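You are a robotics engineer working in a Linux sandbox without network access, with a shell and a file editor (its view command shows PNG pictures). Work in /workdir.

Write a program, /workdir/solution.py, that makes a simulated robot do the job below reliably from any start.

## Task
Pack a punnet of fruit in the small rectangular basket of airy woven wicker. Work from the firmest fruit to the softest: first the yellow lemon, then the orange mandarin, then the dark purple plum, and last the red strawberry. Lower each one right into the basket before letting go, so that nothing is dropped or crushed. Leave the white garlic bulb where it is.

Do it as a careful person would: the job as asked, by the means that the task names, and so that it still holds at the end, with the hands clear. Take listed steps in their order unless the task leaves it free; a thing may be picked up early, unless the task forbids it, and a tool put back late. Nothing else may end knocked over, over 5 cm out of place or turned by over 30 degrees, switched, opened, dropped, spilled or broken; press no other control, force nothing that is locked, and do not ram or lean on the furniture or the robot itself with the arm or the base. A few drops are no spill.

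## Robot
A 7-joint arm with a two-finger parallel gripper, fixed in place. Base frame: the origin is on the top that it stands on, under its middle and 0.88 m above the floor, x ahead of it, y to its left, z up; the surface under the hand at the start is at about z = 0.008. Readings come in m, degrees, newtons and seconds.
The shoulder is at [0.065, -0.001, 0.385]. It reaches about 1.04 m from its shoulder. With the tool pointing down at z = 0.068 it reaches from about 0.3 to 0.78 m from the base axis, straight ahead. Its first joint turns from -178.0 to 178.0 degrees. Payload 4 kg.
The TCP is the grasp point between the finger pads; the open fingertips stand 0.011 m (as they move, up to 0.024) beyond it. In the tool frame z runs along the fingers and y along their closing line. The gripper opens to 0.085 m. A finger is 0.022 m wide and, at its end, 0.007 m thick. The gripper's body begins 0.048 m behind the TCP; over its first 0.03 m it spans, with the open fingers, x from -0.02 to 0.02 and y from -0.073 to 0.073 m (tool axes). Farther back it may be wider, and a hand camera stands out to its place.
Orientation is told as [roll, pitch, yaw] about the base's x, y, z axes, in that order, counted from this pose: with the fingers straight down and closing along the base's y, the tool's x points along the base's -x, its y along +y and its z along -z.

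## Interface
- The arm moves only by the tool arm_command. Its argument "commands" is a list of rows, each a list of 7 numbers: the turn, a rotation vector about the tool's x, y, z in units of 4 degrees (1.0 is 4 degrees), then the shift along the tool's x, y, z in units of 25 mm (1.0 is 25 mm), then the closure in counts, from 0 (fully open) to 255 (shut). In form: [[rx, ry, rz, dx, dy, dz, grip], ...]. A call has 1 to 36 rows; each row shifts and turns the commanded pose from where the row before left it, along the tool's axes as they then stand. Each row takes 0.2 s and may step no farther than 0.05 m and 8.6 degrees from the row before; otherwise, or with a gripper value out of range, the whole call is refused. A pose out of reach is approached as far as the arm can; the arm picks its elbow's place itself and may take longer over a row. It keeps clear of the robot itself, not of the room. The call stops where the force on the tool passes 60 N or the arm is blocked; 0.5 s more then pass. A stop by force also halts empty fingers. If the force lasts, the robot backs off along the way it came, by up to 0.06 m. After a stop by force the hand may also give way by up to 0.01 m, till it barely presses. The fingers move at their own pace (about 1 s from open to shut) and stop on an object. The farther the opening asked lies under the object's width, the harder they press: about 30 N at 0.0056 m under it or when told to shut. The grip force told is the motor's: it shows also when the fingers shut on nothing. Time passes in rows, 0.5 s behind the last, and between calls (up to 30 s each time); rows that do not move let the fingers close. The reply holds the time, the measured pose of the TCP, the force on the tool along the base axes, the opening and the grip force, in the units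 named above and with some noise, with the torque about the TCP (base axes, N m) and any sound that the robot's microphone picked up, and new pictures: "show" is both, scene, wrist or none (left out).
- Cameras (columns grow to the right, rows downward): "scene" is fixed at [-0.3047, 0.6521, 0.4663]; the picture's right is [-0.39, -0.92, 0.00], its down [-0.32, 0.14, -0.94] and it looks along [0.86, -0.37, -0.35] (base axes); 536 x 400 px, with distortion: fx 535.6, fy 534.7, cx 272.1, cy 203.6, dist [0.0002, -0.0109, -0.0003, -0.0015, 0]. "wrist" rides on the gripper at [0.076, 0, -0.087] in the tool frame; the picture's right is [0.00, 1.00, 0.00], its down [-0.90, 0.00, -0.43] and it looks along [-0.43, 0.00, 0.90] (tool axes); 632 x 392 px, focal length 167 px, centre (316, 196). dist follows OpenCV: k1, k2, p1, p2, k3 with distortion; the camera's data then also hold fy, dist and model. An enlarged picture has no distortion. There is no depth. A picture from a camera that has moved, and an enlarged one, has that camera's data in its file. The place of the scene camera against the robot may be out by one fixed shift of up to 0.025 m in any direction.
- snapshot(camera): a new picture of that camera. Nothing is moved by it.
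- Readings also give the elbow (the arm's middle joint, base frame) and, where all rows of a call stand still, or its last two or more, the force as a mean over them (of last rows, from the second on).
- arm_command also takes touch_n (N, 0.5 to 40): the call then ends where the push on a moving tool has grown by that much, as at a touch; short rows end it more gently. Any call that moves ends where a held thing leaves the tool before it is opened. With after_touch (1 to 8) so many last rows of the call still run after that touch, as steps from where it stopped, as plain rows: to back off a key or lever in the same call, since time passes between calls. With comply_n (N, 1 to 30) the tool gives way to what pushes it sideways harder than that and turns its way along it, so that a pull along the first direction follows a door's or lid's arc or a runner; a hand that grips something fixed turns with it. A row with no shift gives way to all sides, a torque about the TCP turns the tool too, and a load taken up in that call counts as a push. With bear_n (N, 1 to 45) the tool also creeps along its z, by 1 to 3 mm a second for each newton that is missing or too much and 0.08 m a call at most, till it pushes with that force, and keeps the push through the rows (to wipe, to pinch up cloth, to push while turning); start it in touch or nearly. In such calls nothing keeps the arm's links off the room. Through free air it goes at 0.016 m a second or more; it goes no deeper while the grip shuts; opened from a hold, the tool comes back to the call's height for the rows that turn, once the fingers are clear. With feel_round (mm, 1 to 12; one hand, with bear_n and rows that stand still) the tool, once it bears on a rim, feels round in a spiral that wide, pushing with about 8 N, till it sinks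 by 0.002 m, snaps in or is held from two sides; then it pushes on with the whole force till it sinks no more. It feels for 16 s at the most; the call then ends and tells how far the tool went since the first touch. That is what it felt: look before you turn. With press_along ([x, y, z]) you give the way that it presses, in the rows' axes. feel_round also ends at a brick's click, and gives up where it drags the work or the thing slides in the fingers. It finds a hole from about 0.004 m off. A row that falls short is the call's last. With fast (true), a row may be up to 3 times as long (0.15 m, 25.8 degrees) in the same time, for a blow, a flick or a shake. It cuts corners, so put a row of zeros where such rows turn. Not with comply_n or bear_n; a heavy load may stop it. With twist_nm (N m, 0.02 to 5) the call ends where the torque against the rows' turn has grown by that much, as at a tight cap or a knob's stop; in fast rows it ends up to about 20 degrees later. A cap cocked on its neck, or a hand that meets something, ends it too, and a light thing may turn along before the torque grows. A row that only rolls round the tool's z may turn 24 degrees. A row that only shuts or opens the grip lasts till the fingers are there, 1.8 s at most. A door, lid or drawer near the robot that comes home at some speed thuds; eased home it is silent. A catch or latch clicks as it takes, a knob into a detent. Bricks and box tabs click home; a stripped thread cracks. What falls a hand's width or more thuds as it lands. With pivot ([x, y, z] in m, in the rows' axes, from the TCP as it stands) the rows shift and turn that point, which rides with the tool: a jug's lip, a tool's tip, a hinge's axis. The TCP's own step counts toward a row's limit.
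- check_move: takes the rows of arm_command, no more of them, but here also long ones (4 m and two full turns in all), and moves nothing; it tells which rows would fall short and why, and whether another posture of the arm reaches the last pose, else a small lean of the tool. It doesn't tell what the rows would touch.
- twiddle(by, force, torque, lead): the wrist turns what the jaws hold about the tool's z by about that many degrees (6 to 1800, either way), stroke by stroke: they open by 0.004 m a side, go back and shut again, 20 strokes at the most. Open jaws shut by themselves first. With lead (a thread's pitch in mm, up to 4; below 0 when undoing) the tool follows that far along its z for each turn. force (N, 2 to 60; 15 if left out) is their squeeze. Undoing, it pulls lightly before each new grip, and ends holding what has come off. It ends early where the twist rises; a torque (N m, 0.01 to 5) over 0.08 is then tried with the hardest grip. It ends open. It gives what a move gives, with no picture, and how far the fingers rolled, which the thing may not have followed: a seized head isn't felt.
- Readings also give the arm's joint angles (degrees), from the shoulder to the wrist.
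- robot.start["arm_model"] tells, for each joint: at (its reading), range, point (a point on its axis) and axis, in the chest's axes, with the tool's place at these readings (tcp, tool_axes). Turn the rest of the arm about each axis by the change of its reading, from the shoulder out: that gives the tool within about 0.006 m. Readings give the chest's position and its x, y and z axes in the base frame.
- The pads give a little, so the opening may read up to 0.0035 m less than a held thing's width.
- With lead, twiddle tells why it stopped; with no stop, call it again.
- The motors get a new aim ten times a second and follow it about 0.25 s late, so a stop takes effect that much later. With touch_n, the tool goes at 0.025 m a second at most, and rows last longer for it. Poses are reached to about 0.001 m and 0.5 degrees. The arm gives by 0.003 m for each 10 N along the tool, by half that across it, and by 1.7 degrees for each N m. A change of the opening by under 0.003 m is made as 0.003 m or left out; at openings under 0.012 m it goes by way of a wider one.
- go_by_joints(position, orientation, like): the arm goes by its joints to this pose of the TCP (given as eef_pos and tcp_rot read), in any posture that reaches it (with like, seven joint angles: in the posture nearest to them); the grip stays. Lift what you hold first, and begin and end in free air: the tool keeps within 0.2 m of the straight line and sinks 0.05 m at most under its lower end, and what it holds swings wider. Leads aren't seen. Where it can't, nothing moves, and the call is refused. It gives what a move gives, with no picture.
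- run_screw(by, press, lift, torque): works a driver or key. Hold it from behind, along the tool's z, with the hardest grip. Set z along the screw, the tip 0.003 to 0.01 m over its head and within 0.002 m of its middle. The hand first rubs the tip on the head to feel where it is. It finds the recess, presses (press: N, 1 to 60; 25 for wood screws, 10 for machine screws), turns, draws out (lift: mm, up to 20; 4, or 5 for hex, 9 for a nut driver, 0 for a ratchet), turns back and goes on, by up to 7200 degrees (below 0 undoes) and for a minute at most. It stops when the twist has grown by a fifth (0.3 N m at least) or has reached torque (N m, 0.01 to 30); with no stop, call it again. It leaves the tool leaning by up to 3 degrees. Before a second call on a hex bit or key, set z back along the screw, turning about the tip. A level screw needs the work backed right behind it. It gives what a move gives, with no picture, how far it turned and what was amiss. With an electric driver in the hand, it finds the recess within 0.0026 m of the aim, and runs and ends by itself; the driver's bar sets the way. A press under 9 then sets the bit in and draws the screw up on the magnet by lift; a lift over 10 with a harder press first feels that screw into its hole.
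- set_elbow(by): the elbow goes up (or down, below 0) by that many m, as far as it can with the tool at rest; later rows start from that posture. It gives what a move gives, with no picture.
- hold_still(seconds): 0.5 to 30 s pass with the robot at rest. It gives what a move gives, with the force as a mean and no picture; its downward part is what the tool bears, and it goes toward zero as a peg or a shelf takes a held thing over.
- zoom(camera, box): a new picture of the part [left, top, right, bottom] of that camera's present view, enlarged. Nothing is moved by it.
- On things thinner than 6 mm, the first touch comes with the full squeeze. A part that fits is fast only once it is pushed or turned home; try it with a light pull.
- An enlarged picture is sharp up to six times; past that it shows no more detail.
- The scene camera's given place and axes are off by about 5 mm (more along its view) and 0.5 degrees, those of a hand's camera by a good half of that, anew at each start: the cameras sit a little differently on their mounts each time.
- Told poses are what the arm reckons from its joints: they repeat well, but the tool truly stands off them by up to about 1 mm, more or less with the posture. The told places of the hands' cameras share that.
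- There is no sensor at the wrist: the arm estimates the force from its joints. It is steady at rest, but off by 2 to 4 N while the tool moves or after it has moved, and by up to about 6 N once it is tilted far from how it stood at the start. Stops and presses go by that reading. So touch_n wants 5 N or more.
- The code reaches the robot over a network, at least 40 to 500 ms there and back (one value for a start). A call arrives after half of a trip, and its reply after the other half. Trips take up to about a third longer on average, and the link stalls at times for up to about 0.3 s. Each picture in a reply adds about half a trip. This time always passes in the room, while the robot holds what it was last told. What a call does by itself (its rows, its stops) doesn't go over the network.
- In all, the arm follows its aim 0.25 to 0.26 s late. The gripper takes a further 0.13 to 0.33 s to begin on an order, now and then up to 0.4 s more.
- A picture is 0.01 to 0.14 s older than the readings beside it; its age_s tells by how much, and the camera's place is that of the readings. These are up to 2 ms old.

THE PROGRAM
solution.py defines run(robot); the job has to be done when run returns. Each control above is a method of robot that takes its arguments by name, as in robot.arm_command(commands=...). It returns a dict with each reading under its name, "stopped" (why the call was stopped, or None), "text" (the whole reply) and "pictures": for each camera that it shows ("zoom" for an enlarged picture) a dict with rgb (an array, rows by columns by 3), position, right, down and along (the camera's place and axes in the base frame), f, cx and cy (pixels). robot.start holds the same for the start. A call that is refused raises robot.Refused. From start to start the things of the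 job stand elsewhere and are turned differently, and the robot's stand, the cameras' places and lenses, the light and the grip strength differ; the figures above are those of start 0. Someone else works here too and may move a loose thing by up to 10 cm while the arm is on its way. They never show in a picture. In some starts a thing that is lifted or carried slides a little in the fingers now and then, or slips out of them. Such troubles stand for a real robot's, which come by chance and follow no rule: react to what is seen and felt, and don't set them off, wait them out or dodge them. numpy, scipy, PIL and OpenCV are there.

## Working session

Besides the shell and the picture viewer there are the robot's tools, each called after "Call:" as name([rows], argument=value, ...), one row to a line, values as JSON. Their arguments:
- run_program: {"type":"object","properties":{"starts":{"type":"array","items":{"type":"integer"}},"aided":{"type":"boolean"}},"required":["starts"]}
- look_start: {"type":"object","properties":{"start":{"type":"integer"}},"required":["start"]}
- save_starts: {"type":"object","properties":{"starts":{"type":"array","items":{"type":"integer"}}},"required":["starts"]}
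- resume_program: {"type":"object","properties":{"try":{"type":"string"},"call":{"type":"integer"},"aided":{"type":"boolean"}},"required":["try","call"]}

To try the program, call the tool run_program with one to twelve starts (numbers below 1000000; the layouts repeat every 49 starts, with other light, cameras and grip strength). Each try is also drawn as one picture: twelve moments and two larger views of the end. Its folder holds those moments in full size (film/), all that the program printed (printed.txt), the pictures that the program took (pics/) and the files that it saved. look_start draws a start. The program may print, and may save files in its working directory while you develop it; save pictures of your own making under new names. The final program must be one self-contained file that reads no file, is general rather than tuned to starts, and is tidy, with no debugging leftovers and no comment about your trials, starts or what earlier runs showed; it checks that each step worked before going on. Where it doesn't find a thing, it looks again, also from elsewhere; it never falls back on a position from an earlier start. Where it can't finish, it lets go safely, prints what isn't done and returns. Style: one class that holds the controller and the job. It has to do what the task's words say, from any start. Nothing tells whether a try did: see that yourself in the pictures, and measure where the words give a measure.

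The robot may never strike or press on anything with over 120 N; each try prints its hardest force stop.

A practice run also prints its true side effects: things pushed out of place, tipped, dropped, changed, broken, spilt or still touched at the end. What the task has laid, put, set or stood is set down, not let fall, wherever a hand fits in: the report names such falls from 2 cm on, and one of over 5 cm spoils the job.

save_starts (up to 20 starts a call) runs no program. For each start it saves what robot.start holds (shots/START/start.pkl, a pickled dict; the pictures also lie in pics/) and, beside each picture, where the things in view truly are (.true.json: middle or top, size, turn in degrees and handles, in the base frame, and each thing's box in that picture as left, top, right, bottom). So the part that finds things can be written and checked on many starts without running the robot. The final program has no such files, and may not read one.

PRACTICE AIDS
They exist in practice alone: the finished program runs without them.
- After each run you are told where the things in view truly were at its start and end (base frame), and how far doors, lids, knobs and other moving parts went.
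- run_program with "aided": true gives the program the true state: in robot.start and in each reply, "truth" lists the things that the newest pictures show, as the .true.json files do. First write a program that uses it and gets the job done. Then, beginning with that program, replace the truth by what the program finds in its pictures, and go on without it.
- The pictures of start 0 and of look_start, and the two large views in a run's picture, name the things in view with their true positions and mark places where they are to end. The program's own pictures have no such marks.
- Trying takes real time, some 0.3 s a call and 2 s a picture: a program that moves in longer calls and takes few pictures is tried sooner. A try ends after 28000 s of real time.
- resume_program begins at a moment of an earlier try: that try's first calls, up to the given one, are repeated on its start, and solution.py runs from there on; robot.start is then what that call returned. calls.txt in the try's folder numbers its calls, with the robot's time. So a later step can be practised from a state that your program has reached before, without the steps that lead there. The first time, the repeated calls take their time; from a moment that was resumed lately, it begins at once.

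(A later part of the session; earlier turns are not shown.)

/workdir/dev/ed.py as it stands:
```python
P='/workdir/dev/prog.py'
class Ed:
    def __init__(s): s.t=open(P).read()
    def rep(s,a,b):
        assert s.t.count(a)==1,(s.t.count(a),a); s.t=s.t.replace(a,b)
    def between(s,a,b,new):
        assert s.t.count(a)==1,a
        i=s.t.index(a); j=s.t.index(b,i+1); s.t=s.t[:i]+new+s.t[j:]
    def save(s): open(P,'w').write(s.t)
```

View /workdir/pics/s195.png

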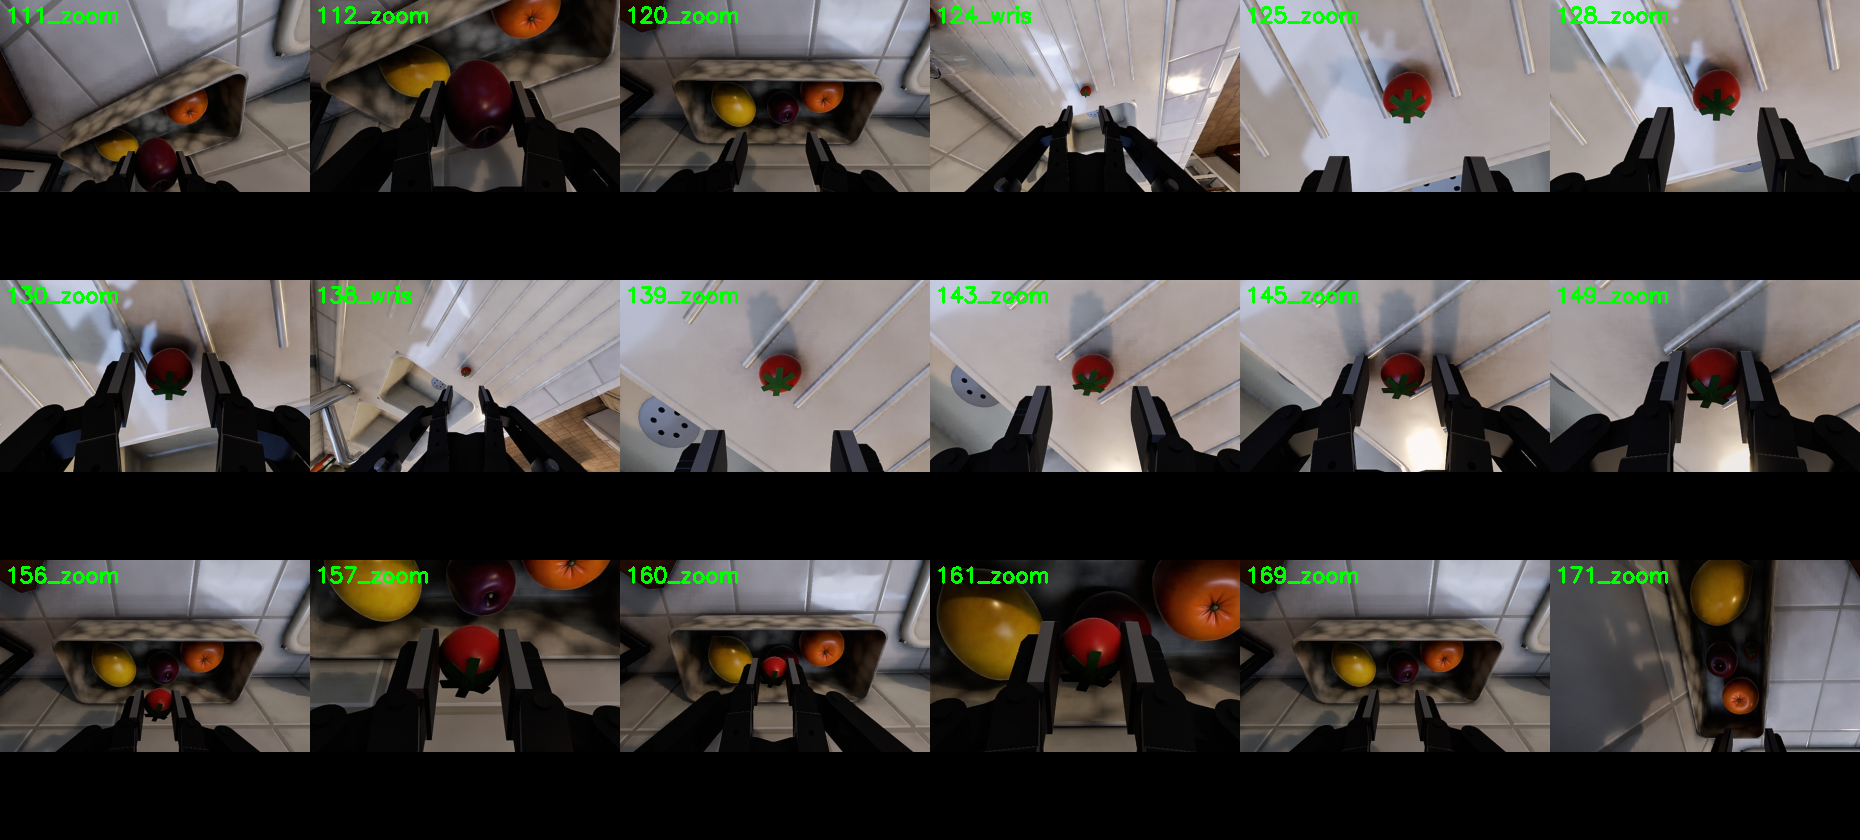

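```bash
cd /workdir; cat > solution.py <<'EOF'
def run(robot):
    s = robot.start
    print(s["time"], s["eef_pos"], s["tcp_rot"], "w", s["grip_width"], "gf", s["grasp_force"], s["force"], s.get("stopped"))
    s = robot.hold_still(seconds=0.5)
    print(s["time"], "w", s["grip_width"], "gf", s["grasp_force"], s["force"])
EOF
grep -h "## squeeze strawberry" runs/0[2-4]*/trace.txt | awk '{printf "%s/%.1f/%s  ", $4,$5*1000,$6}'; echo; ls dev/*.py | tr '\n' ' '; ls *.md dev/*.md 2>/dev/null
```

```text
28.9/26.9/9.0  28.1/26.4/8.4  27.1/25.2/10.0  27.3/25.2/7.0  27.4/26.3/6.7  26.5/24.8/11.2  28.3/26.5/9.6  27.1/25.1/11.3  26.9/25.3/11.5  27.8/26.3/8.8  27.9/25.2/4.7  29.0/26.0/7.3  26.1/25.2/12.2  28.7/26.7/8.0  27.6/25.5/5.0  27.8/26.4/10.6  26.0/24.4/9.6  26.3/24.5/12.3  26.4/24.9/8.0  26.2/24.4/14.5  28.6/26.4/6.1  28.1/26.5/9.7  26.8/24.7/14.2  28.5/26.8/7.6  27.3/25.3/6.3  27.9/25.2/5.4  28.4/26.5/13.5  28.7/27.3/8.6  28.8/26.7/13.4  28.4/27.3/7.9  27.7/26.5/10.3  28.3/26.7/7.6  26.3/24.7/14.0  28.2/26.4/8.6  28.9/26.4/5.5  28.9/26.7/6.9  27.6/25.6/6.2  28.4/26.4/5.9  26.7/25.3/11.7  27.6/26.4/9.1  26.6/24.1/9.7  28.5/25.5/7.5  28.8/27.2/8.8  26.2/24.9/9.5  27.5/26.3/11.1  26.9/25.6/7.9  28.4/26.1/12.3  29.0/26.7/13.5  28.2/26.4/6.1  29.0/26.8/7.1  26.0/24.3/13.8  27.4/25.8/14.8  27.2/25.6/6.8  27.3/26.5/12.6  28.1/26.4/8.2  26.1/26.0/11.2  26.0/24.3/14.4  28.1/26.4/7.5  26.6/26.0/11.1  26.0/24.7/13.2  26.0/24.3/13.6  26.8/24.8/9.8  29.0/26.7/9.7  28.1/26.4/7.9  26.4/26.0/10.7  28.7/26.9/8.9  28.0/26.5/12.2  27.2/25.2/11.2  27.7/25.9/11.6  28.6/26.3/7.5  27.9/24.8/8.1  28.4/26.8/9.4  26.3/25.2/11.1  28.3/26.8/9.6  26.0/24.9/11.4  28.3/27.2/6.9  28.5/27.3/8.4  28.3/25.7/9.4  26.3/24.8/10.4  28.4/26.8/10.5  26.3/24.9/9.7  28.2/26.7/10.3  28.0/25.6/10.3  26.1/23.6/10.1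  27.6/26.5/11.0  26.2/25.7/9.4  26.3/25.3/11.8  26.1/24.6/8.0  27.1/25.2/11.9  27.7/25.8/13.0  29.0/26.5/6.2  26.0/24.8/6.7  29.0/26.4/6.9  28.4/26.8/12.6  26.0/24.6/7.7  26.0/23.6/12.3  26.0/25.6/9.1  26.3/24.3/11.1  
dev/base.py dev/build.py dev/core.py dev/core_aided.py dev/diag.py dev/diag2.py dev/diag3.py dev/e1.py dev/e10.py dev/e11.py dev/e12.py dev/e13.py dev/e14.py dev/e15.py dev/e16.py dev/e17.py dev/e18.py dev/e2.py dev/e3.py dev/e4.py dev/e5.py dev/e6.py dev/e7.py dev/e8.py dev/e9.py dev/ed.py dev/fault.py dev/hood.py dev/kin.py dev/layout.py dev/logs.py dev/mont.py dev/off.py dev/prep.py dev/probe.py dev/prog.py dev/prog_v1.py dev/prog_v10.py dev/prog_v11.py dev/prog_v2.py dev/prog_v3.py dev/prog_v4.py dev/prog_v5.py dev/prog_v6.py dev/prog_v7.py dev/prog_v8.py dev/prog_v9.py dev/trace.py dev/tri.py dev/v0.py dev/vision.py dev/vision_old.py dev/vision_truth.py dev/x1.py dev/x10.py dev/x11.py dev/x12.py dev/x13.py dev/x14.py dev/x15.py dev/x16.py dev/x2.py dev/x3.py dev/x4.py dev/x5.py dev/x6.py dev/x7.py dev/x8.py dev/x9.py dev/y1.py dev/y10.py dev/y11.py dev/y12.py dev/y13.py dev/y14.py dev/y15.py dev/y16.py dev/y17.py dev/y18.py dev/y19.py dev/y2.py dev/y20.py dev/y21.py dev/y22.py dev/y23.py dev/y3.py dev/y4.py dev/y5.py dev/y6.py dev/y7.py dev/y8.py dev/y9.py dev/z1.py dev/z10.py dev/z11.py dev/z2.py dev/z3.py dev/z4.py dev/z5.py dev/z6.py dev/z7.py dev/z8.py dev/z9.py 
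```

Call:
resume_program(try="047_start195", call=107)

```text
start 195: the program ran to its end; ended at 203 s after 1 calls; force stops 0; side effects: strawberry broken; picture: runs/048_start195/film.png
truly, at the start (base frame, m): lemon middle [0.484, 0.532, 0.036], turned -101.0 degrees; condiment basket middle [0.677, 0.072, 0.035], turned -90.0 degrees; mandarin middle [0.484, 0.671, 0.031], turned -169.0 degrees; plum middle [0.352, 0.348, 0.035], turned 138.0 degrees; strawberry middle [0.387, 0.655, 0.021], turned 8.0 degrees
truly, at the end (base frame, m): lemon middle [0.681, 0.004, 0.032], turned 24.0 degrees; condiment basket middle [0.676, 0.072, 0.035], turned -91.0 degrees; plum middle [0.689, 0.08, 0.031], turned -94.0 degrees; strawberry middle [0.388, 0.655, 0.021], turned 8.0 degrees; small glass middle [0.62, 0.5, 0.036], turned -90.0 degrees; red mug middle [0.619, 0.395, 0.058], turned -60.0 degrees; garlic middle [0.3, 0.23, 0.023], turned -90.0 degrees
truly, parts that move: tap spout turns from -10 (shut) to 70 (open) degrees: 0 at the start, 0 to 0 on the way, 0 at the end
201.4 [0.3868, 0.6524, 0.0371] [-0.5, -3.0, 69.9] w 0.0231 gf 29.7 [-0.3, -1.0, 1.3] None
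202.7 w 0.0237 gf 0.0 [-0.2, -0.7, 0.6]
```

Call:
resume_program(try="047_start195", call=122)

```text
start 195: the program ran to its end; ended at 225 s after 1 calls; force stops 0; side effects: strawberry broken; strawberry is still touched; picture: runs/049_start195/film.png
truly, at the start (base frame, m): lemon middle [0.484, 0.532, 0.036], turned -101.0 degrees; condiment basket middle [0.677, 0.072, 0.035], turned -90.0 degrees; mandarin middle [0.484, 0.671, 0.031], turned -169.0 degrees; plum middle [0.352, 0.348, 0.035], turned 138.0 degrees; strawberry middle [0.387, 0.655, 0.021], turned 8.0 degrees
truly, at the end (base frame, m): lemon middle [0.681, 0.004, 0.032], turned 24.0 degrees; condiment basket middle [0.676, 0.072, 0.035], turned -91.0 degrees; plum middle [0.689, 0.08, 0.031], turned -94.0 degrees; strawberry middle [0.388, 0.655, 0.021], turned 8.0 degrees; small glass middle [0.62, 0.5, 0.036], turned -90.0 degrees; red mug middle [0.619, 0.395, 0.058], turned -60.0 degrees; sink plug middle [0.24, 0.965, 0.021], turned -90.0 degrees; garlic middle [0.3, 0.23, 0.023], turned -90.0 degrees
223.5 [0.3843, 0.6565, 0.0326] [-3.1, -0.5, 140.1] w 0.0255 gf 7.8 [-0.7, -0.6, 4.0] None
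224.8 w 0.0255 gf 7.9 [-0.6, -0.6, 4.1]
```

```bash
cd /workdir; cat > solution.py <<'EOF'
def run(robot):
    s = robot.start
    print("start w", s["grip_width"])
    for c in (186, 188, 190, 192, 195, 198):
        a = robot.arm_command(commands=[[0, 0, 0, 0, 0, 0, c]])
        b = robot.hold_still(seconds=0.5)
        print("asked", round(85 * (1 - c / 255), 1), a["grip_width"], a["grasp_force"], "|", b["grip_width"], b["grasp_force"])
        robot.arm_command(commands=[[0, 0, 0, 0, 0, 0, 135]]); robot.hold_still(seconds=0.5)
EOF
grep -h -B3 "## squeeze strawberry" runs/04[15]*/trace.txt | grep "arm_" | cut -c1-150 | head -12; grep -l "broken" runs/*/printed.txt | head; sed -n 1,60p dev/e3.py | head -5
```

```text
111 179.8 arm_ (1, 193) {} [0.3566, 0.5296, 0.0375] [-0.1, 0.0, 60.1] j7 -143.3 F [0.6, 1.9, 1.1] w 0.0246 7.7 ['mean force: [0.6, 1.68, 0.99]']
108 189.6 arm_ (1, 190) {} [0.5003, 0.4938, 0.0372] [0.0, -0.1, 98.9] j7 -99.5 F [-1.1, 0.9, 1.9] w 0.0252 12.0 ['mean force: [-1.0, 0.91, 1.82]']
105 210.9 arm_ (1, 188) {} [0.3901, 0.4876, 0.0374] [-0.1, 0.2, 93.5] j7 -99.3 F [1.2, -2.1, -3.6] w 0.0258 12.4 ['mean force: [1.22, -2.05, -3.49]']
106 173.1 arm_ (1, 184) {} [0.3721, 0.6763, 0.0364] [0.5, 5.9, -110.9] j7 19.5 F [1.1, 1.1, 1.3] w 0.0265 6.2 ['mean force: [1.13, 1.14, 1.21]']
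108 226.3 arm_ (1, 193) {} [0.2425, 0.4971, 0.037] [0.1, 0.0, 60.5] j7 -136.6 F [0.3, -1.4, -0.4] w 0.0248 6.4 ['mean force: [0.16, -1.34, -0.59]']
109 181.4 arm_ (1, 184) {} [0.4008, 0.563, 0.0381] [0.0, -0.1, 70.9] j7 -137.1 F [2.5, -0.3, 0.8] w 0.0264 6.9 ['mean force: [2.35, -0.5, 0.53]']
103 161.1 arm_ (1, 186) {} [0.6455, 0.0833, 0.0373] [0.0, -0.3, 5.1] j7 -139.6 F [0.5, 0.7, 1.3] w 0.0268 12.3 ['mean force: [0.58, 0.72, 1.36]']
110 181.5 arm_ (1, 193) {} [0.3562, 0.5295, 0.0366] [0.0, 0.0, 60.3] j7 -140.0 F [1.5, -0.6, 2.7] w 0.0246 8.1 ['mean force: [1.48, -0.41, 2.44]']
108 186.1 arm_ (1, 193) {} [0.3559, 0.5314, 0.0379] [0.0, -0.2, 60.0] j7 -140.4 F [0.2, 0.3, -1.2] w 0.0236 11.8 ['mean force: [0.09, 0.56, -1.26]']
103 155.4 arm_ (1, 193) {} [0.2526, 0.6729, 0.0372] [0.1, 0.2, 179.8] j7 -55.3 F [-2.4, 1.0, 4.1] w 0.0256 8.7 ['mean force: [-2.49, 0.77, 2.66]']
107 180.3 arm_ (1, 192) {} [0.3958, 0.5961, 0.0376] [-0.1, 0.0, 79.5] j7 -136.3 F [1.7, -0.3, -0.2] w 0.0243 11.3 ['mean force: [1.71, -0.36, -0.14]']
import sys; sys.path.insert(0,'dev')
from ed import Ed
e=Ed()
e.rep('''        self.failed_grasps = []
```

Call:
resume_program(try="047_start195", call=106)

```text
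start 195: the program ran to its end; ended at 237 s after 24 calls; force stops 0; side effects: strawberry broken; picture: runs/050_start195/film.png
truly, at the start (base frame, m): lemon middle [0.484, 0.532, 0.036], turned -101.0 degrees; condiment basket middle [0.677, 0.072, 0.035], turned -90.0 degrees; mandarin middle [0.484, 0.671, 0.031], turned -169.0 degrees; plum middle [0.352, 0.348, 0.035], turned 138.0 degrees; strawberry middle [0.387, 0.655, 0.021], turned 8.0 degrees
truly, at the end (base frame, m): lemon middle [0.681, 0.004, 0.032], turned 24.0 degrees; condiment basket middle [0.676, 0.072, 0.035], turned -91.0 degrees; plum middle [0.689, 0.08, 0.031], turned -94.0 degrees; strawberry middle [0.388, 0.655, 0.021], turned 8.0 degrees; small glass middle [0.62, 0.5, 0.036], turned -90.0 degrees; red mug middle [0.619, 0.395, 0.058], turned -60.0 degrees; garlic middle [0.3, 0.23, 0.023], turned -90.0 degrees
truly, parts that move: tap spout turns from -10 (shut) to 70 (open) degrees: 0 at the start, 0 to 0 on the way, 0 at the end
start w 0.0416
asked 23.0 0.0265 10.2 | 0.0265 10.5
asked 22.3 0.0255 11.9 | 0.0255 12.4
asked 21.7 0.0252 12.4 | 0.0252 12.9
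asked 21.0 0.0244 11.1 | 0.0244 11.4
asked 20.0 0.0229 10.4 | 0.0229 10.4
asked 19.0 0.0224 11.6 | 0.0224 11.7
```

```bash
cd /workdir; cat > dev/sq.sh <<'EOF'
cat > /workdir/solution.py <<EOT
def run(robot):
    c = $1
    a = robot.arm_command(commands=[[0, 0, 0, 0, 0, 0, c]])
    b = robot.hold_still(seconds=0.5)
    robot.arm_command(commands=[[0, 0, 0, 0, 0, -0.5, c]] * 3)
    d = robot.hold_still(seconds=20)
    print("asked", round(85 * (1 - c / 255), 1), [(s["grip_width"], s["grasp_force"]) for s in (a, b, d)])
EOT
EOF
sh dev/sq.sh 192
```

```text
(no output)
```

Call:
resume_program(try="047_start195", call=106)

```text
start 195: the program ran to its end; ended at 225 s after 4 calls; force stops 0; side effects: strawberry broken; strawberry is still touched; picture: runs/051_start195/film.png
truly, at the start (base frame, m): lemon middle [0.484, 0.532, 0.036], turned -101.0 degrees; condiment basket middle [0.677, 0.072, 0.035], turned -90.0 degrees; mandarin middle [0.484, 0.671, 0.031], turned -169.0 degrees; plum middle [0.352, 0.348, 0.035], turned 138.0 degrees; strawberry middle [0.387, 0.655, 0.021], turned 8.0 degrees
truly, at the end (base frame, m): lemon middle [0.681, 0.004, 0.032], turned 24.0 degrees; condiment basket middle [0.676, 0.072, 0.035], turned -91.0 degrees; plum middle [0.689, 0.08, 0.031], turned -94.0 degrees; strawberry middle [0.387, 0.653, 0.058], turned 8.0 degrees; small glass middle [0.62, 0.5, 0.036], turned -90.0 degrees; red mug middle [0.619, 0.395, 0.058], turned -60.0 degrees; sink plug middle [0.24, 0.965, 0.021], turned -90.0 degrees; garlic middle [0.3, 0.23, 0.023], turned -90.0 degrees
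asked 21.0 [(0.0237, 8.9), (0.0237, 9.4), (0.0237, 9.1)]
```

```bash
cd /workdir; sh dev/sq.sh 196
```

```text
(no output)
```

Call:
resume_program(try="047_start195", call=106)

```text
start 195: the program ran to its end; ended at 225 s after 4 calls; force stops 0; side effects: strawberry broken; strawberry is still touched; picture: runs/052_start195/film.png
truly, at the start (base frame, m): lemon middle [0.484, 0.532, 0.036], turned -101.0 degrees; condiment basket middle [0.677, 0.072, 0.035], turned -90.0 degrees; mandarin middle [0.484, 0.671, 0.031], turned -169.0 degrees; plum middle [0.352, 0.348, 0.035], turned 138.0 degrees; strawberry middle [0.387, 0.655, 0.021], turned 8.0 degrees
truly, at the end (base frame, m): lemon middle [0.681, 0.004, 0.032], turned 24.0 degrees; condiment basket middle [0.676, 0.072, 0.035], turned -91.0 degrees; plum middle [0.689, 0.08, 0.031], turned -94.0 degrees; strawberry middle [0.387, 0.653, 0.058], turned 8.0 degrees; small glass middle [0.62, 0.5, 0.036], turned -90.0 degrees; red mug middle [0.619, 0.395, 0.058], turned -60.0 degrees; sink plug middle [0.24, 0.965, 0.021], turned -90.0 degrees; garlic middle [0.3, 0.23, 0.023], turned -90.0 degrees
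asked 19.7 [(0.0229, 14.2), (0.0229, 14.7), (0.0229, 14.4)]
```

```bash
cd /workdir; sh dev/sq.sh 200
```

```text
(no output)
```

Call:
resume_program(try="047_start195", call=106)

```text
start 195: the program ran to its end; ended at 225 s after 4 calls; force stops 0; side effects: strawberry broken; strawberry is still touched; picture: runs/053_start195/film.png
truly, at the start (base frame, m): lemon middle [0.484, 0.532, 0.036], turned -101.0 degrees; condiment basket middle [0.677, 0.072, 0.035], turned -90.0 degrees; mandarin middle [0.484, 0.671, 0.031], turned -169.0 degrees; plum middle [0.352, 0.348, 0.035], turned 138.0 degrees; strawberry middle [0.387, 0.655, 0.021], turned 8.0 degrees
truly, at the end (base frame, m): lemon middle [0.681, 0.004, 0.032], turned 24.0 degrees; condiment basket middle [0.676, 0.072, 0.035], turned -91.0 degrees; plum middle [0.689, 0.08, 0.031], turned -94.0 degrees; strawberry middle [0.387, 0.653, 0.058], turned 8.0 degrees; small glass middle [0.62, 0.5, 0.036], turned -90.0 degrees; red mug middle [0.619, 0.395, 0.058], turned -60.0 degrees; sink plug middle [0.24, 0.965, 0.021], turned -90.0 degrees; garlic middle [0.3, 0.23, 0.023], turned -90.0 degrees
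asked 18.3 [(0.0216, 13.4), (0.0216, 13.8), (0.0216, 14.3)]
```

```bash
cd /workdir; sh dev/sq.sh 186
```

```text
(no output)
```

Call:
resume_program(try="047_start195", call=106)

```text
start 195: the program ran to its end; ended at 225 s after 4 calls; force stops 0; side effects: strawberry is still touched; picture: runs/054_start195/film.png
truly, at the start (base frame, m): lemon middle [0.484, 0.532, 0.036], turned -101.0 degrees; condiment basket middle [0.677, 0.072, 0.035], turned -90.0 degrees; mandarin middle [0.484, 0.671, 0.031], turned -169.0 degrees; plum middle [0.352, 0.348, 0.035], turned 138.0 degrees; strawberry middle [0.387, 0.655, 0.021], turned 8.0 degrees
truly, at the end (base frame, m): lemon middle [0.681, 0.004, 0.032], turned 24.0 degrees; condiment basket middle [0.676, 0.072, 0.035], turned -91.0 degrees; plum middle [0.689, 0.08, 0.031], turned -94.0 degrees; strawberry middle [0.387, 0.653, 0.058], turned 8.0 degrees; small glass middle [0.62, 0.5, 0.036], turned -90.0 degrees; red mug middle [0.619, 0.395, 0.058], turned -60.0 degrees; sink plug middle [0.24, 0.965, 0.021], turned -90.0 degrees; garlic middle [0.3, 0.23, 0.023], turned -90.0 degrees
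asked 23.0 [(0.0265, 10.6), (0.0265, 10.7), (0.0265, 10.8)]
```

```bash
cd /workdir; sh dev/sq.sh 188
```

```text
(no output)
```

Call:
resume_program(try="047_start195", call=106)

```text
start 195: the program ran to its end; ended at 225 s after 4 calls; force stops 0; side effects: strawberry is still touched; picture: runs/055_start195/film.png
truly, at the start (base frame, m): lemon middle [0.484, 0.532, 0.036], turned -101.0 degrees; condiment basket middle [0.677, 0.072, 0.035], turned -90.0 degrees; mandarin middle [0.484, 0.671, 0.031], turned -169.0 degrees; plum middle [0.352, 0.348, 0.035], turned 138.0 degrees; strawberry middle [0.387, 0.655, 0.021], turned 8.0 degrees
truly, at the end (base frame, m): lemon middle [0.681, 0.004, 0.032], turned 24.0 degrees; condiment basket middle [0.676, 0.072, 0.035], turned -91.0 degrees; plum middle [0.689, 0.08, 0.031], turned -94.0 degrees; strawberry middle [0.387, 0.653, 0.058], turned 8.0 degrees; small glass middle [0.62, 0.5, 0.036], turned -90.0 degrees; red mug middle [0.619, 0.395, 0.058], turned -60.0 degrees; sink plug middle [0.24, 0.965, 0.021], turned -90.0 degrees; garlic middle [0.3, 0.23, 0.023], turned -90.0 degrees
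asked 22.3 [(0.0247, 8.2), (0.0247, 8.7), (0.0247, 8.3)]
```

```bash
cd /workdir; sh dev/sq.sh 190; for r in 012 013 014 015 016 017 018 019 020 021; do for d in runs/${r}_*; do [ -f $d/printed.txt ] && { echo "== $d"; head -c 700 $d/printed.txt; }; done; done 2>/dev/null | head -120
```

```text
== runs/012_start5
start 0.0629 0.1 [0.4799, 0.4153, 0.0441] [0.0, 0.3, 113.1] [{'name': 'plum', 'centre': [0.481, 0.415, 0.035], 'size': [0.051, 0.048, 0.053], 'yaw': 126.0, 'tilt': 0, 'foot_top_z': [0.008, 0.061]}]
ask 0.0455 118 87.0 0.0456 0.1 [0.1, 0.3, 0.7]
      88.2 0.0456 0.2 [0.0, 0.3, 0.8]
      89.4 0.0456 0.5 [-0.1, 0.3, 0.9]
ask 0.0422 128 91.1 0.046 0.0 [0.1, 0.6, 0.0]
      92.3 0.0428 0.1 [0.2, 0.8, 0.0]
      93.5 0.0428 0.0 [0.2, 0.8, 0.0]
ask 0.0389 138 95.2 0.0405 4.0 [0.6, 0.8, 0.4]
      96.3 0.0405 3.4 [0.7, 0.7, 0.4]
      97.5 0.0405 3.5 [0.7, 0.7, 0.7]
== runs/013_start5
ask 0.052 [(0.0524, 0.0), (0.0524, 0.1), (0.0524, 0.0)]
ask 0.0485 [(0.0485, 0.1), (0.0485, 0.0), (0.0485, 0.0)]
ask 0.0452 [(0.0456, 0.4), (0.0456, 0.6), (0.0456, 0.2)]
lifted 0.0456 0.1 [[0.48, 0.417, 0.035]] None
ask 0.063 [(0.0636, 0.0), (0.0636, 0.0)]
width px 204 195
== runs/014_start5
ask 0.0505 [(0.0503, 0.0), (0.0503, 0.1), (0.0503, 0.0)]
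ask 0.0452 [(0.0456, 0.1), (0.0456, 0.1), (0.0456, 0.4)]
lifted 0.0456 0.0 [[0.48, 0.416, 0.035]] None
ask 0.063 [(0.0636, 0.0), (0.0636, 0.1)]
width px 204 200
== runs/015_start5
ask 0.0465 [(0.0467, 0.1), (0.0467, 0.2), (0.0467, 0.1)]
lifted 0.0467 0.1 [[0.481, 0.415, 0.035]] None
ask 0.063 [(0.0636, 0.1), (0.0636, 0.1)]
width px 204 202
== runs/016_start5
ask 0.0445 [(0.0452, 1.3), (0.0452, 1.1), (0.0452, 1.4)]
lifted 0.0448 1.0 [[0.481, 0.414, 0.052]] None
ask 0.063 [(0.0633, 0.1), (0.0633, 0.1)]
width px 204 234
== runs/017_start5
ask 0.0435 [(0.0435, 0.0), (0.0435, 0.1), (0.0435, 0.0)]
lifted 0.0435 0.1 [[0.48, 0.414, 0.035]] None
ask 0.063 [(0.0629, 0.1), (0.0629, 0.1)]
width px 204 187
== runs/018_start5
0.056 0.0851/ 0.1 2.4 0.0572/ 2.7 0.0568/ 1.6 0.0568/ 1.8
0.056 0.0828/ 0.0 1.4 0.0568/ 3.0 0.0568/ 2.3 0.0568/ 2.6
0.056 0.0804/ 0.0 2.2 0.0572/ 1.9 0.0568/ 1.9 0.0568/ 3.0
0.056 0.0775/ 0.0 2.2 0.0568/ 2.9 0.0568/ 2.0 0.0568/ 2.7
0.056 0.0756/ 0.0 1.2 0.0547/21.0 0.0568/ 1.4 0.0568/ 1.6
0.056 0.0728/ 0.0 1.2 0.0568/ 2.9 0.0568/ 2.7 0.0568/ 3.0
0.056 0.0705/ 0.1 1.4 0.0540/26.4 0.0568/ 2.2 0.0568/ 2.1
0.056 0.0676/ 0.1 2.4 0.0572/ 2.0 0.0568/ 1.8 0.0568/ 2.2
0.056 0.0648/ 0.1 1.3 0.0568/ 2.2 0.0568/ 2.4 0.0568/ 3.0
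0.056 0.0623/ 0.0 2.0 0.0568/ 0.6 0.0572/ 1.4 0.0572/ 1.0
0.056 0.0600/ 0.1 1.4 0.0568/ 2.3 0.0568/ 1.9 0.0568/ 2.1
0.053 0.0851/ 0.1 2.7 0.0553/10.1 0.0553/ 9.9 0.0553/10.6
0.05== runs/019_start5
0.056 0.0725 1 1.6 54.3/26 54.0/26 56.8/ 2 54.3/25 54.0/26 54.0/28
0.056 0.0725 2 2.2 56.8/ 2 59.3/ 0 56.8/ 3 56.8/ 1 56.4/ 2 56.8/ 2
0.056 0.0725 3 1.6 57.2/ 1 56.8/ 2 56.8/ 1 56.8/ 2 56.8/ 1 56.8/ 2
0.056 0.0725 4 1.9 56.8/ 1 56.4/ 0 56.8/ 0 56.4/ 0 56.8/ 0 56.8/ 0
0.056 0.0725 5 1.9 56.8/ 0 56.8/ 0 56.8/ 0 56.8/ 0 56.8/ 0 56.0/ 2
0.056 0.064 1 1.6 56.4/ 1 56.4/ 0 56.4/ 1 56.4/ 0 56.4/ 0 56.4/ 0
0.056 0.064 2 1.5 56.4/ 0 56.4/ 0 56.8/ 0 56.8/ 0 56.8/ 0 56.8/ 0
0.056 0.064 3 1.5 56.8/ 0 56.8/ 0 56.8/ 0 56.0/ 1 56.4/ 1 56.4/ 0
0.056 0.064 4 1.9 56.4/ 0 56.4/ 0 56.4/ 0 56.4/ 0 56.4/ 0 56.8/ 0
0.056 0.064 5 1.9 56.8/ 0 56.8/ 0 56.8/ 0 56.8/ 0 56.0/ 2 56.4/ 1
0.053 0.0725 1 1.6 54.0/15 54.0/14 == runs/020_start103
ERR 8.0 manda w 62.0 ask 54.0 57.5/14>57.5/13(2.5) 57.5/13>57.5/13(2.2) 57.5/14>57.5/13(2.3) 57.5/14>57.5/14(2.2)
ERR 8.0 plum w 51.0 ask 43.0 46.7/14>46.7/13(2.2) 46.7/14>46.7/14(2.3) 46.7/14>46.7/14(2.2) 46.7/13>46.7/14(2.2)
ERR 8.0 straw w 26.1 ask 18.1 22.7/18>22.7/18(2.2) 22.7/17>22.7/17(2.1) 22.7/17>22.7/17(2.2) 22.7/17>22.7/17(2.2)
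== runs/020_start106
ERR 8.0 manda w 62.0 ask 54.0 58.3/15>58.3/15(2.0) 58.3/12>58.3/14(2.0) 58.3/15>58.3/15(2.1) 58.3/14>58.3/15(2.1)
ERR 8.0 plum w 48.0 ask 40.0 44.1/10>44.1/9(2.1) 44.1/11>44.1/10(2.0) 43.5/11>43.5/10(2.1) 44.1/11>44.1/10(2.2)
ERR 8.0 straw w 26.3 ask 18.3 23.9/18>23.9/17(2.0) 23.9/16>23.9/16(1.9) 23.9/16>23.9/16(2.0) 23.9/16>23.9/16(2.0)
== runs/020_start110
ERR 6.5 manda w 62.0 ask 55.5 57.7/12>57.7/13(2.0) 58.1/10>58.1/10(2.1) 57.7/12>58.1/12(1.8) 58.1/10>58.1/10(1.9)
ERR 6.5 plum w 49.5 ask 43.0 42.2/31>44.8/0(1.5) 42.9/1>42.9/0(1.3) 42.9/1>42.9/0(1.4) 42.9/0>42.9/0(1.4)
ERR 6.5 straw w 28.8 ask 22.3 25.9/14>25.9/13(1.9) 25.5/12>25.5/11(1.8) 24.8/16>25.2/10(1.2) 25.2/10>25.2/11(1.9)
== runs/020_start12
ERR 8.0 manda w 62.0 ask 54.0 57.6/13>57.6/13(2.2) 57.6/14>57.6/14(2.0) 57.6/14>57.6/14(2.1) 57.6/14>57.6/14(2.1)
ERR 8.0 plum w 50.0 ask 42.0 46.5/16>46.5/16(2.0) 46.5/14>46.5/14(2.2) 44.1/8>44.1/8(2.1) 43.5/7>43.5/8(1.7)
ERR 8.0 straw w 28.5 ask 20.5 24.9/16>24.9/15(2.0) 25.2/14>25.2/14(2.0) 25.2/14>25.2/14(2.1) 25.2/14>25.2/15(2.0)
== runs/020_start5
ERR 5.0 manda w 62.0 ask 57.0 56.8/29>58.3/6(1.5) 58.7/5>58.7/5(1.3) 56.4/32>58.0/6(1.5) 58.3/6>58.3/6(1.5)
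ERR 5.0 plum w 51.0 ask 46.0 48.5/8>48.5/8(1.3) 48.5/8>48.5/8(1.5) 48.1/8>48.1/8(1.5) 48.1/8>48.1/8(1.5)
ERR 5.0 straw w 26.1 ask 21.1 24.3/14>24.3/14(2.0) 23.6/8>23.6/11(2.0) 23.6/10>23.6/9(2.0) 23.6/9>23.6/10(2.1)
== runs/020_start54
ERR 5.0 manda w 62.0 ask 57.0 59.2/4>59.2/4(1.2) 59.2/4>59.2/4(1.3) 59.2/4>59.2/4(1.2) 59.2/4>59.2/4(1.2)
ERR 5.0 plum w 51.0 ask 46.0 48.4/5>48.4/6(1.9) 48.8/5>48.8/6(1.8) 48.4/7>48.4/7(1.7) 48.8/6>48.8/5(1.9)
ERR 5.0 straw w 26.1 ask 21.1 25.3/9>25.3/9(1.9) 25.3/8>25.3/8(1.8) 25.3/8>25.3/9(1.8) 25.3/8>25.3/8(1.7)
== runs/020_start57
ERR 6.5 manda w 62.0 ask 55.5 58.4/14>58.4/14(1.8) 58.4/13>58.4/14(2.1) 58.4/14>58.4/15(2.1) 58.4/13>58.4/13(1.9)
ERR 6.5 plum w 48.0 ask 41.5 44.4/11>44.0/10(2.2) 44.0/9>44.0/9(1.9) 44.0/10>44.0/9(2.0) 40.8/29>42.0/1(1.3)
ERR 6.5 straw w 26.8 ask 20.3 23.6/14>23.6/13(2.0) 23.6/12>23.6/13(2.0) 23.6/13>23.6/12(1.9) 23.6/12>23.6/12(2.0)
== runs/020_start61
ERR 6.5 manda w 62.0 ask 55.5 58.8/8>58.8/8(2.0) 58.5/8>58.5/8(2.1) 58.5/8>58.5/8(2.0) 58.5/9>58.5/8(1.9)
ERR 6.5 plum w 49.5 ask 43.0 44.7/5>44.7/6(1.9) 44.7/5>44.7/5(2.0) 45.3/4>45.3/5(2.0) 45.3/5>45.3/5(1.8)
ERR 6.5 straw w 28.8 ask 22.3 26.4/8>26.4/8(1.8) 26.4/8>26.4/9(2.0) 26.4/9>26.4/8(1.8) 26.4/9>26.4/8(2.2)
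== runs/020_start8
ERR 5.0 manda w 62.0 ask 57.0 59.2/7>59.2/7(1.8) 59.2/8>59.2/7(1.6) 59.2/8>59.2/8(1.8) 59.2/8>59.2/8(1.9)
ERR 5.0 plum w 48.0 ask 43.0 44.9/6>44.9/6(1.6) 44.9/5>44.9/5(2.0) 45.1/5>45.1/4(1.6) 44.9/6>44.9/6(2.8)
ERR 5.0 straw w 26.5 ask 21.5 25.3/11>25.3/11(2.5) 25.3/11>25.3/11(2.3) 25.3/11>25.3/11(2.2) 25.3/11>25.3/12(2.4)
== runs/021_start0
ERR 11.5 manda w 62.0 ask 50.5 57.3/27>57.3/28(2.6) 57.3/27>57.3/27(2.3) 58.0/17>57.3/26(1.5) 58.0/18>57.3/28(1.5) 58.0/17>57.3/27(1.3)
ERR 11.5 plum w 49.5 ask 36.5 43.1/18>40.3/16(1.5) 40.0/15>40.0/16(2.6) 40.0/16>40.0/16(2.0) 40.0/16>40.0/16(2.3) 40.0/16>40.0/16(2.6)
ERR 11.5 straw w 28.0 ask 14.5 20.8/24>20.8/24(2.3) 20.1/27>20.1/18(2.3) 20.1/18>20.1/18(2.4) 20.1/18>20.1/18(2.4) 20.1/18>20.1/18(2.7)
== runs/021_start103
ERR 8.5 manda w 62.0 ask 53.5 57.5/16>57.5/15(2.5) 57.5/16>57.5/17(2.4) 57.5/14>57.5/14(2.2) 57.3/15>57.3/16(2.2) 57.5/14>57.5/13(2.3)
ERR 8.5 plum w 51.0 ask 39.5 43.5/17>43.5/17(2.6) 43.5/16>43.5/17(2.2) 43.5/16>43.5/16(2.3) 43.5/16>43.5/16(2.3) 43.5/16>43.5/17(2.2)
ERR 8.5 straw w 26.1 ask 17.5 22.5/18>22.5/17(2.3) 22.5/18>22.5/18(2.4) 22.5/18>22.5/18(2.1) 22.5/18>22.5/18(2.1) 22.5/18>22.5/18(2.3)
== runs/021_start110
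ERR 8.5 manda w 62.0 ask 53.5 57.7/16>57.7/16(2.4) 57.3/17>57.3/17(2.0) 57.7/17>57.7/17(2.0) 57.3/17>57.7/17(2.0) 57.7/17>57.7/16(2.0)
ERR 8.5 plum w 49.5 ask 39.5 42.5/13>42.5/13(2.0) 42.5/12>42.5/12(2.2) 42.2/16>42.5/12(1.5) 42.2/11>42.2/12(1.9) 42.2/10>42.2/10(1.9)
ERR 8.5 straw w 27.2 ask 17.5 21.5/17>21.5/17(1.9) 21.5/18>21.5/17(1.9) 21.5/18>21.5/18(1.9) 21.5/17>21.5/17(1.8) 21.5/17>21.5/18(1.8)
== runs/021_start12
ERR 10.0 manda w 62.0 ask 52.0 56.7/21>56.7/20(2.5) 56.7/20>56.7/20(1.9) 56.7/21>56.7/21(2.1) 56.7/21>56.7/21(2.1) 56.7/21>56.7/20(2.1)
ERR 10.0 plum w 50.0 ask 38.0 42.3/15>41.7/15(1.4) 41.1/13>41.1/13(2.0) 41.7/14>41.7/13(2.0) 41.7/14>41.7/14(2.0) 41.7/13>41.7/12(2.0)
ERR 10.0 straw w 28.5 ask 16.0 22.5/21>22.5/21(2.3) 21.9/21>21.9/22(2.2) 21.9/22>21.9/22(2.0) 21.6/20>21.6/20(2.1) 21.6/22>21.6/21(2.1)
== runs/021_start49
ERR 10.0 manda w 62.0 ask 52.0 57.7/19>57.7/19(1.9) 57.7/19>57.7/19(2.0) 57.7/19>57.7/19(2.0) 57.7/19>57.7/19(2.0) 57.7/19>57.7/19(1.9)
ERR 10.0 plum w 49.5 ask 38.0 42.7/16>42.7/16(1.3) 42.7/16>42.7/16(1.4) 42.7/16>42.7/16(1.6) 42.7/16>42.7/15(1.3) 42.7/16>42.7/16(1.4)
ERR 10.0 straw w 26.5 ask 16.0 21.7/20>21.7/20(2.0) 21.7/19>21.7/19(2.0) 21.7/19>21.7/19(2.0) 21.7/19>21.7/19(2.0) 21.7/19>21.7/19(2.0)
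== runs/021_start5
```

Call:
resume_program(try="047_start195", call=106)

```text
start 195: the program ran to its end; ended at 225 s after 4 calls; force stops 0; side effects: strawberry is still touched; picture: runs/056_start195/film.png
truly, at the start (base frame, m): lemon middle [0.484, 0.532, 0.036], turned -101.0 degrees; condiment basket middle [0.677, 0.072, 0.035], turned -90.0 degrees; mandarin middle [0.484, 0.671, 0.031], turned -169.0 degrees; plum middle [0.352, 0.348, 0.035], turned 138.0 degrees; strawberry middle [0.387, 0.655, 0.021], turned 8.0 degrees
truly, at the end (base frame, m): lemon middle [0.681, 0.004, 0.032], turned 24.0 degrees; condiment basket middle [0.676, 0.072, 0.035], turned -91.0 degrees; plum middle [0.689, 0.08, 0.031], turned -94.0 degrees; strawberry middle [0.387, 0.653, 0.058], turned 8.0 degrees; small glass middle [0.62, 0.5, 0.036], turned -90.0 degrees; red mug middle [0.619, 0.395, 0.058], turned -60.0 degrees; sink plug middle [0.24, 0.965, 0.021], turned -90.0 degrees; garlic middle [0.3, 0.23, 0.023], turned -90.0 degrees
asked 21.7 [(0.0244, 9.1), (0.0244, 9.6), (0.0244, 9.2)]
```

```bash
cd /workdir; cat > dev/sq2.sh <<'EOF'
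cat > /workdir/solution.py <<EOT
def run(robot):
    def go(mm):
        a = robot.arm_command(commands=[[0, 0, 0, 0, 0, 0, round(255 * (1 - mm / 85))]])
        return a, robot.hold_still(seconds=0.5)
    out = []
    for pre in $1:
        go(42)
        p = go(pre)[1] if pre < 39 else go(pre + 5) and go(pre)[1]
        a, b = go($2)
        out.append("%.1f>%.1f/%.0f%s" % (1000 * p["grip_width"], 1000 * b["grip_width"], b["grasp_force"], "!" if a["grasp_force"] > 20 else ""))
    print("asked", $2, *out)
EOT
EOF
sh dev/sq2.sh "[30, 30.4, 30.8, 31.2, 31.6, 29.6, 29.2, 32, 30, 30.4, 30.8, 31.2]" 22.7
```

```text
(no output)
```

Call:
resume_program(try="047_start195", call=106)

```text
start 195: the program ran to its end; ended at 298 s after 72 calls; force stops 0; side effects: strawberry broken; picture: runs/057_start195/film.png
truly, at the start (base frame, m): lemon middle [0.484, 0.532, 0.036], turned -101.0 degrees; condiment basket middle [0.677, 0.072, 0.035], turned -90.0 degrees; mandarin middle [0.484, 0.671, 0.031], turned -169.0 degrees; plum middle [0.352, 0.348, 0.035], turned 138.0 degrees; strawberry middle [0.387, 0.655, 0.021], turned 8.0 degrees
truly, at the end (base frame, m): lemon middle [0.681, 0.004, 0.032], turned 24.0 degrees; condiment basket middle [0.676, 0.072, 0.035], turned -91.0 degrees; plum middle [0.689, 0.08, 0.031], turned -94.0 degrees; strawberry middle [0.388, 0.655, 0.021], turned 8.0 degrees; small glass middle [0.62, 0.5, 0.036], turned -90.0 degrees; red mug middle [0.619, 0.395, 0.058], turned -60.0 degrees; garlic middle [0.3, 0.23, 0.023], turned -90.0 degrees
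asked 22.7 29.6>24.7/7 30.7>23.9/5 31.2>22.9/0 31.7>22.9/0 31.7>22.9/0 29.6>22.9/0 29.6>22.9/0 31.7>22.9/0 29.6>22.9/0 30.7>22.9/0 30.7>22.9/0 31.7>22.9/0
```

```bash
cd /workdir; sh dev/sq2.sh "[40, 40.4, 40.8, 41.2, 41.6, 39.6, 39.2, 42, 42.4, 42.8, 43.2, 43.6]" 22.7
```

```text
(no output)
```

Call:
resume_program(try="047_start195", call=106)

```text
start 195: the program ran to its end; ended at 337 s after 96 calls; force stops 0; side effects: strawberry is still touched; picture: runs/058_start195/film.png
truly, at the start (base frame, m): lemon middle [0.484, 0.532, 0.036], turned -101.0 degrees; condiment basket middle [0.677, 0.072, 0.035], turned -90.0 degrees; mandarin middle [0.484, 0.671, 0.031], turned -169.0 degrees; plum middle [0.352, 0.348, 0.035], turned 138.0 degrees; strawberry middle [0.387, 0.655, 0.021], turned 8.0 degrees
truly, at the end (base frame, m): lemon middle [0.681, 0.004, 0.032], turned 24.0 degrees; condiment basket middle [0.676, 0.072, 0.035], turned -91.0 degrees; plum middle [0.689, 0.08, 0.031], turned -94.0 degrees; strawberry middle [0.388, 0.655, 0.021], turned 7.0 degrees; small glass middle [0.62, 0.5, 0.036], turned -90.0 degrees; red mug middle [0.619, 0.395, 0.058], turned -60.0 degrees; garlic middle [0.3, 0.23, 0.023], turned -90.0 degrees
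asked 22.7 39.5>25.2/11 40.0>25.5/9 40.3>25.2/10 41.1>25.5/9 42.4>25.2/10 40.0>25.5/9 39.3>25.5/8 42.4>25.5/8 42.4>25.2/10 43.2>25.2/8 43.2>25.2/9 43.9>25.2/9
```

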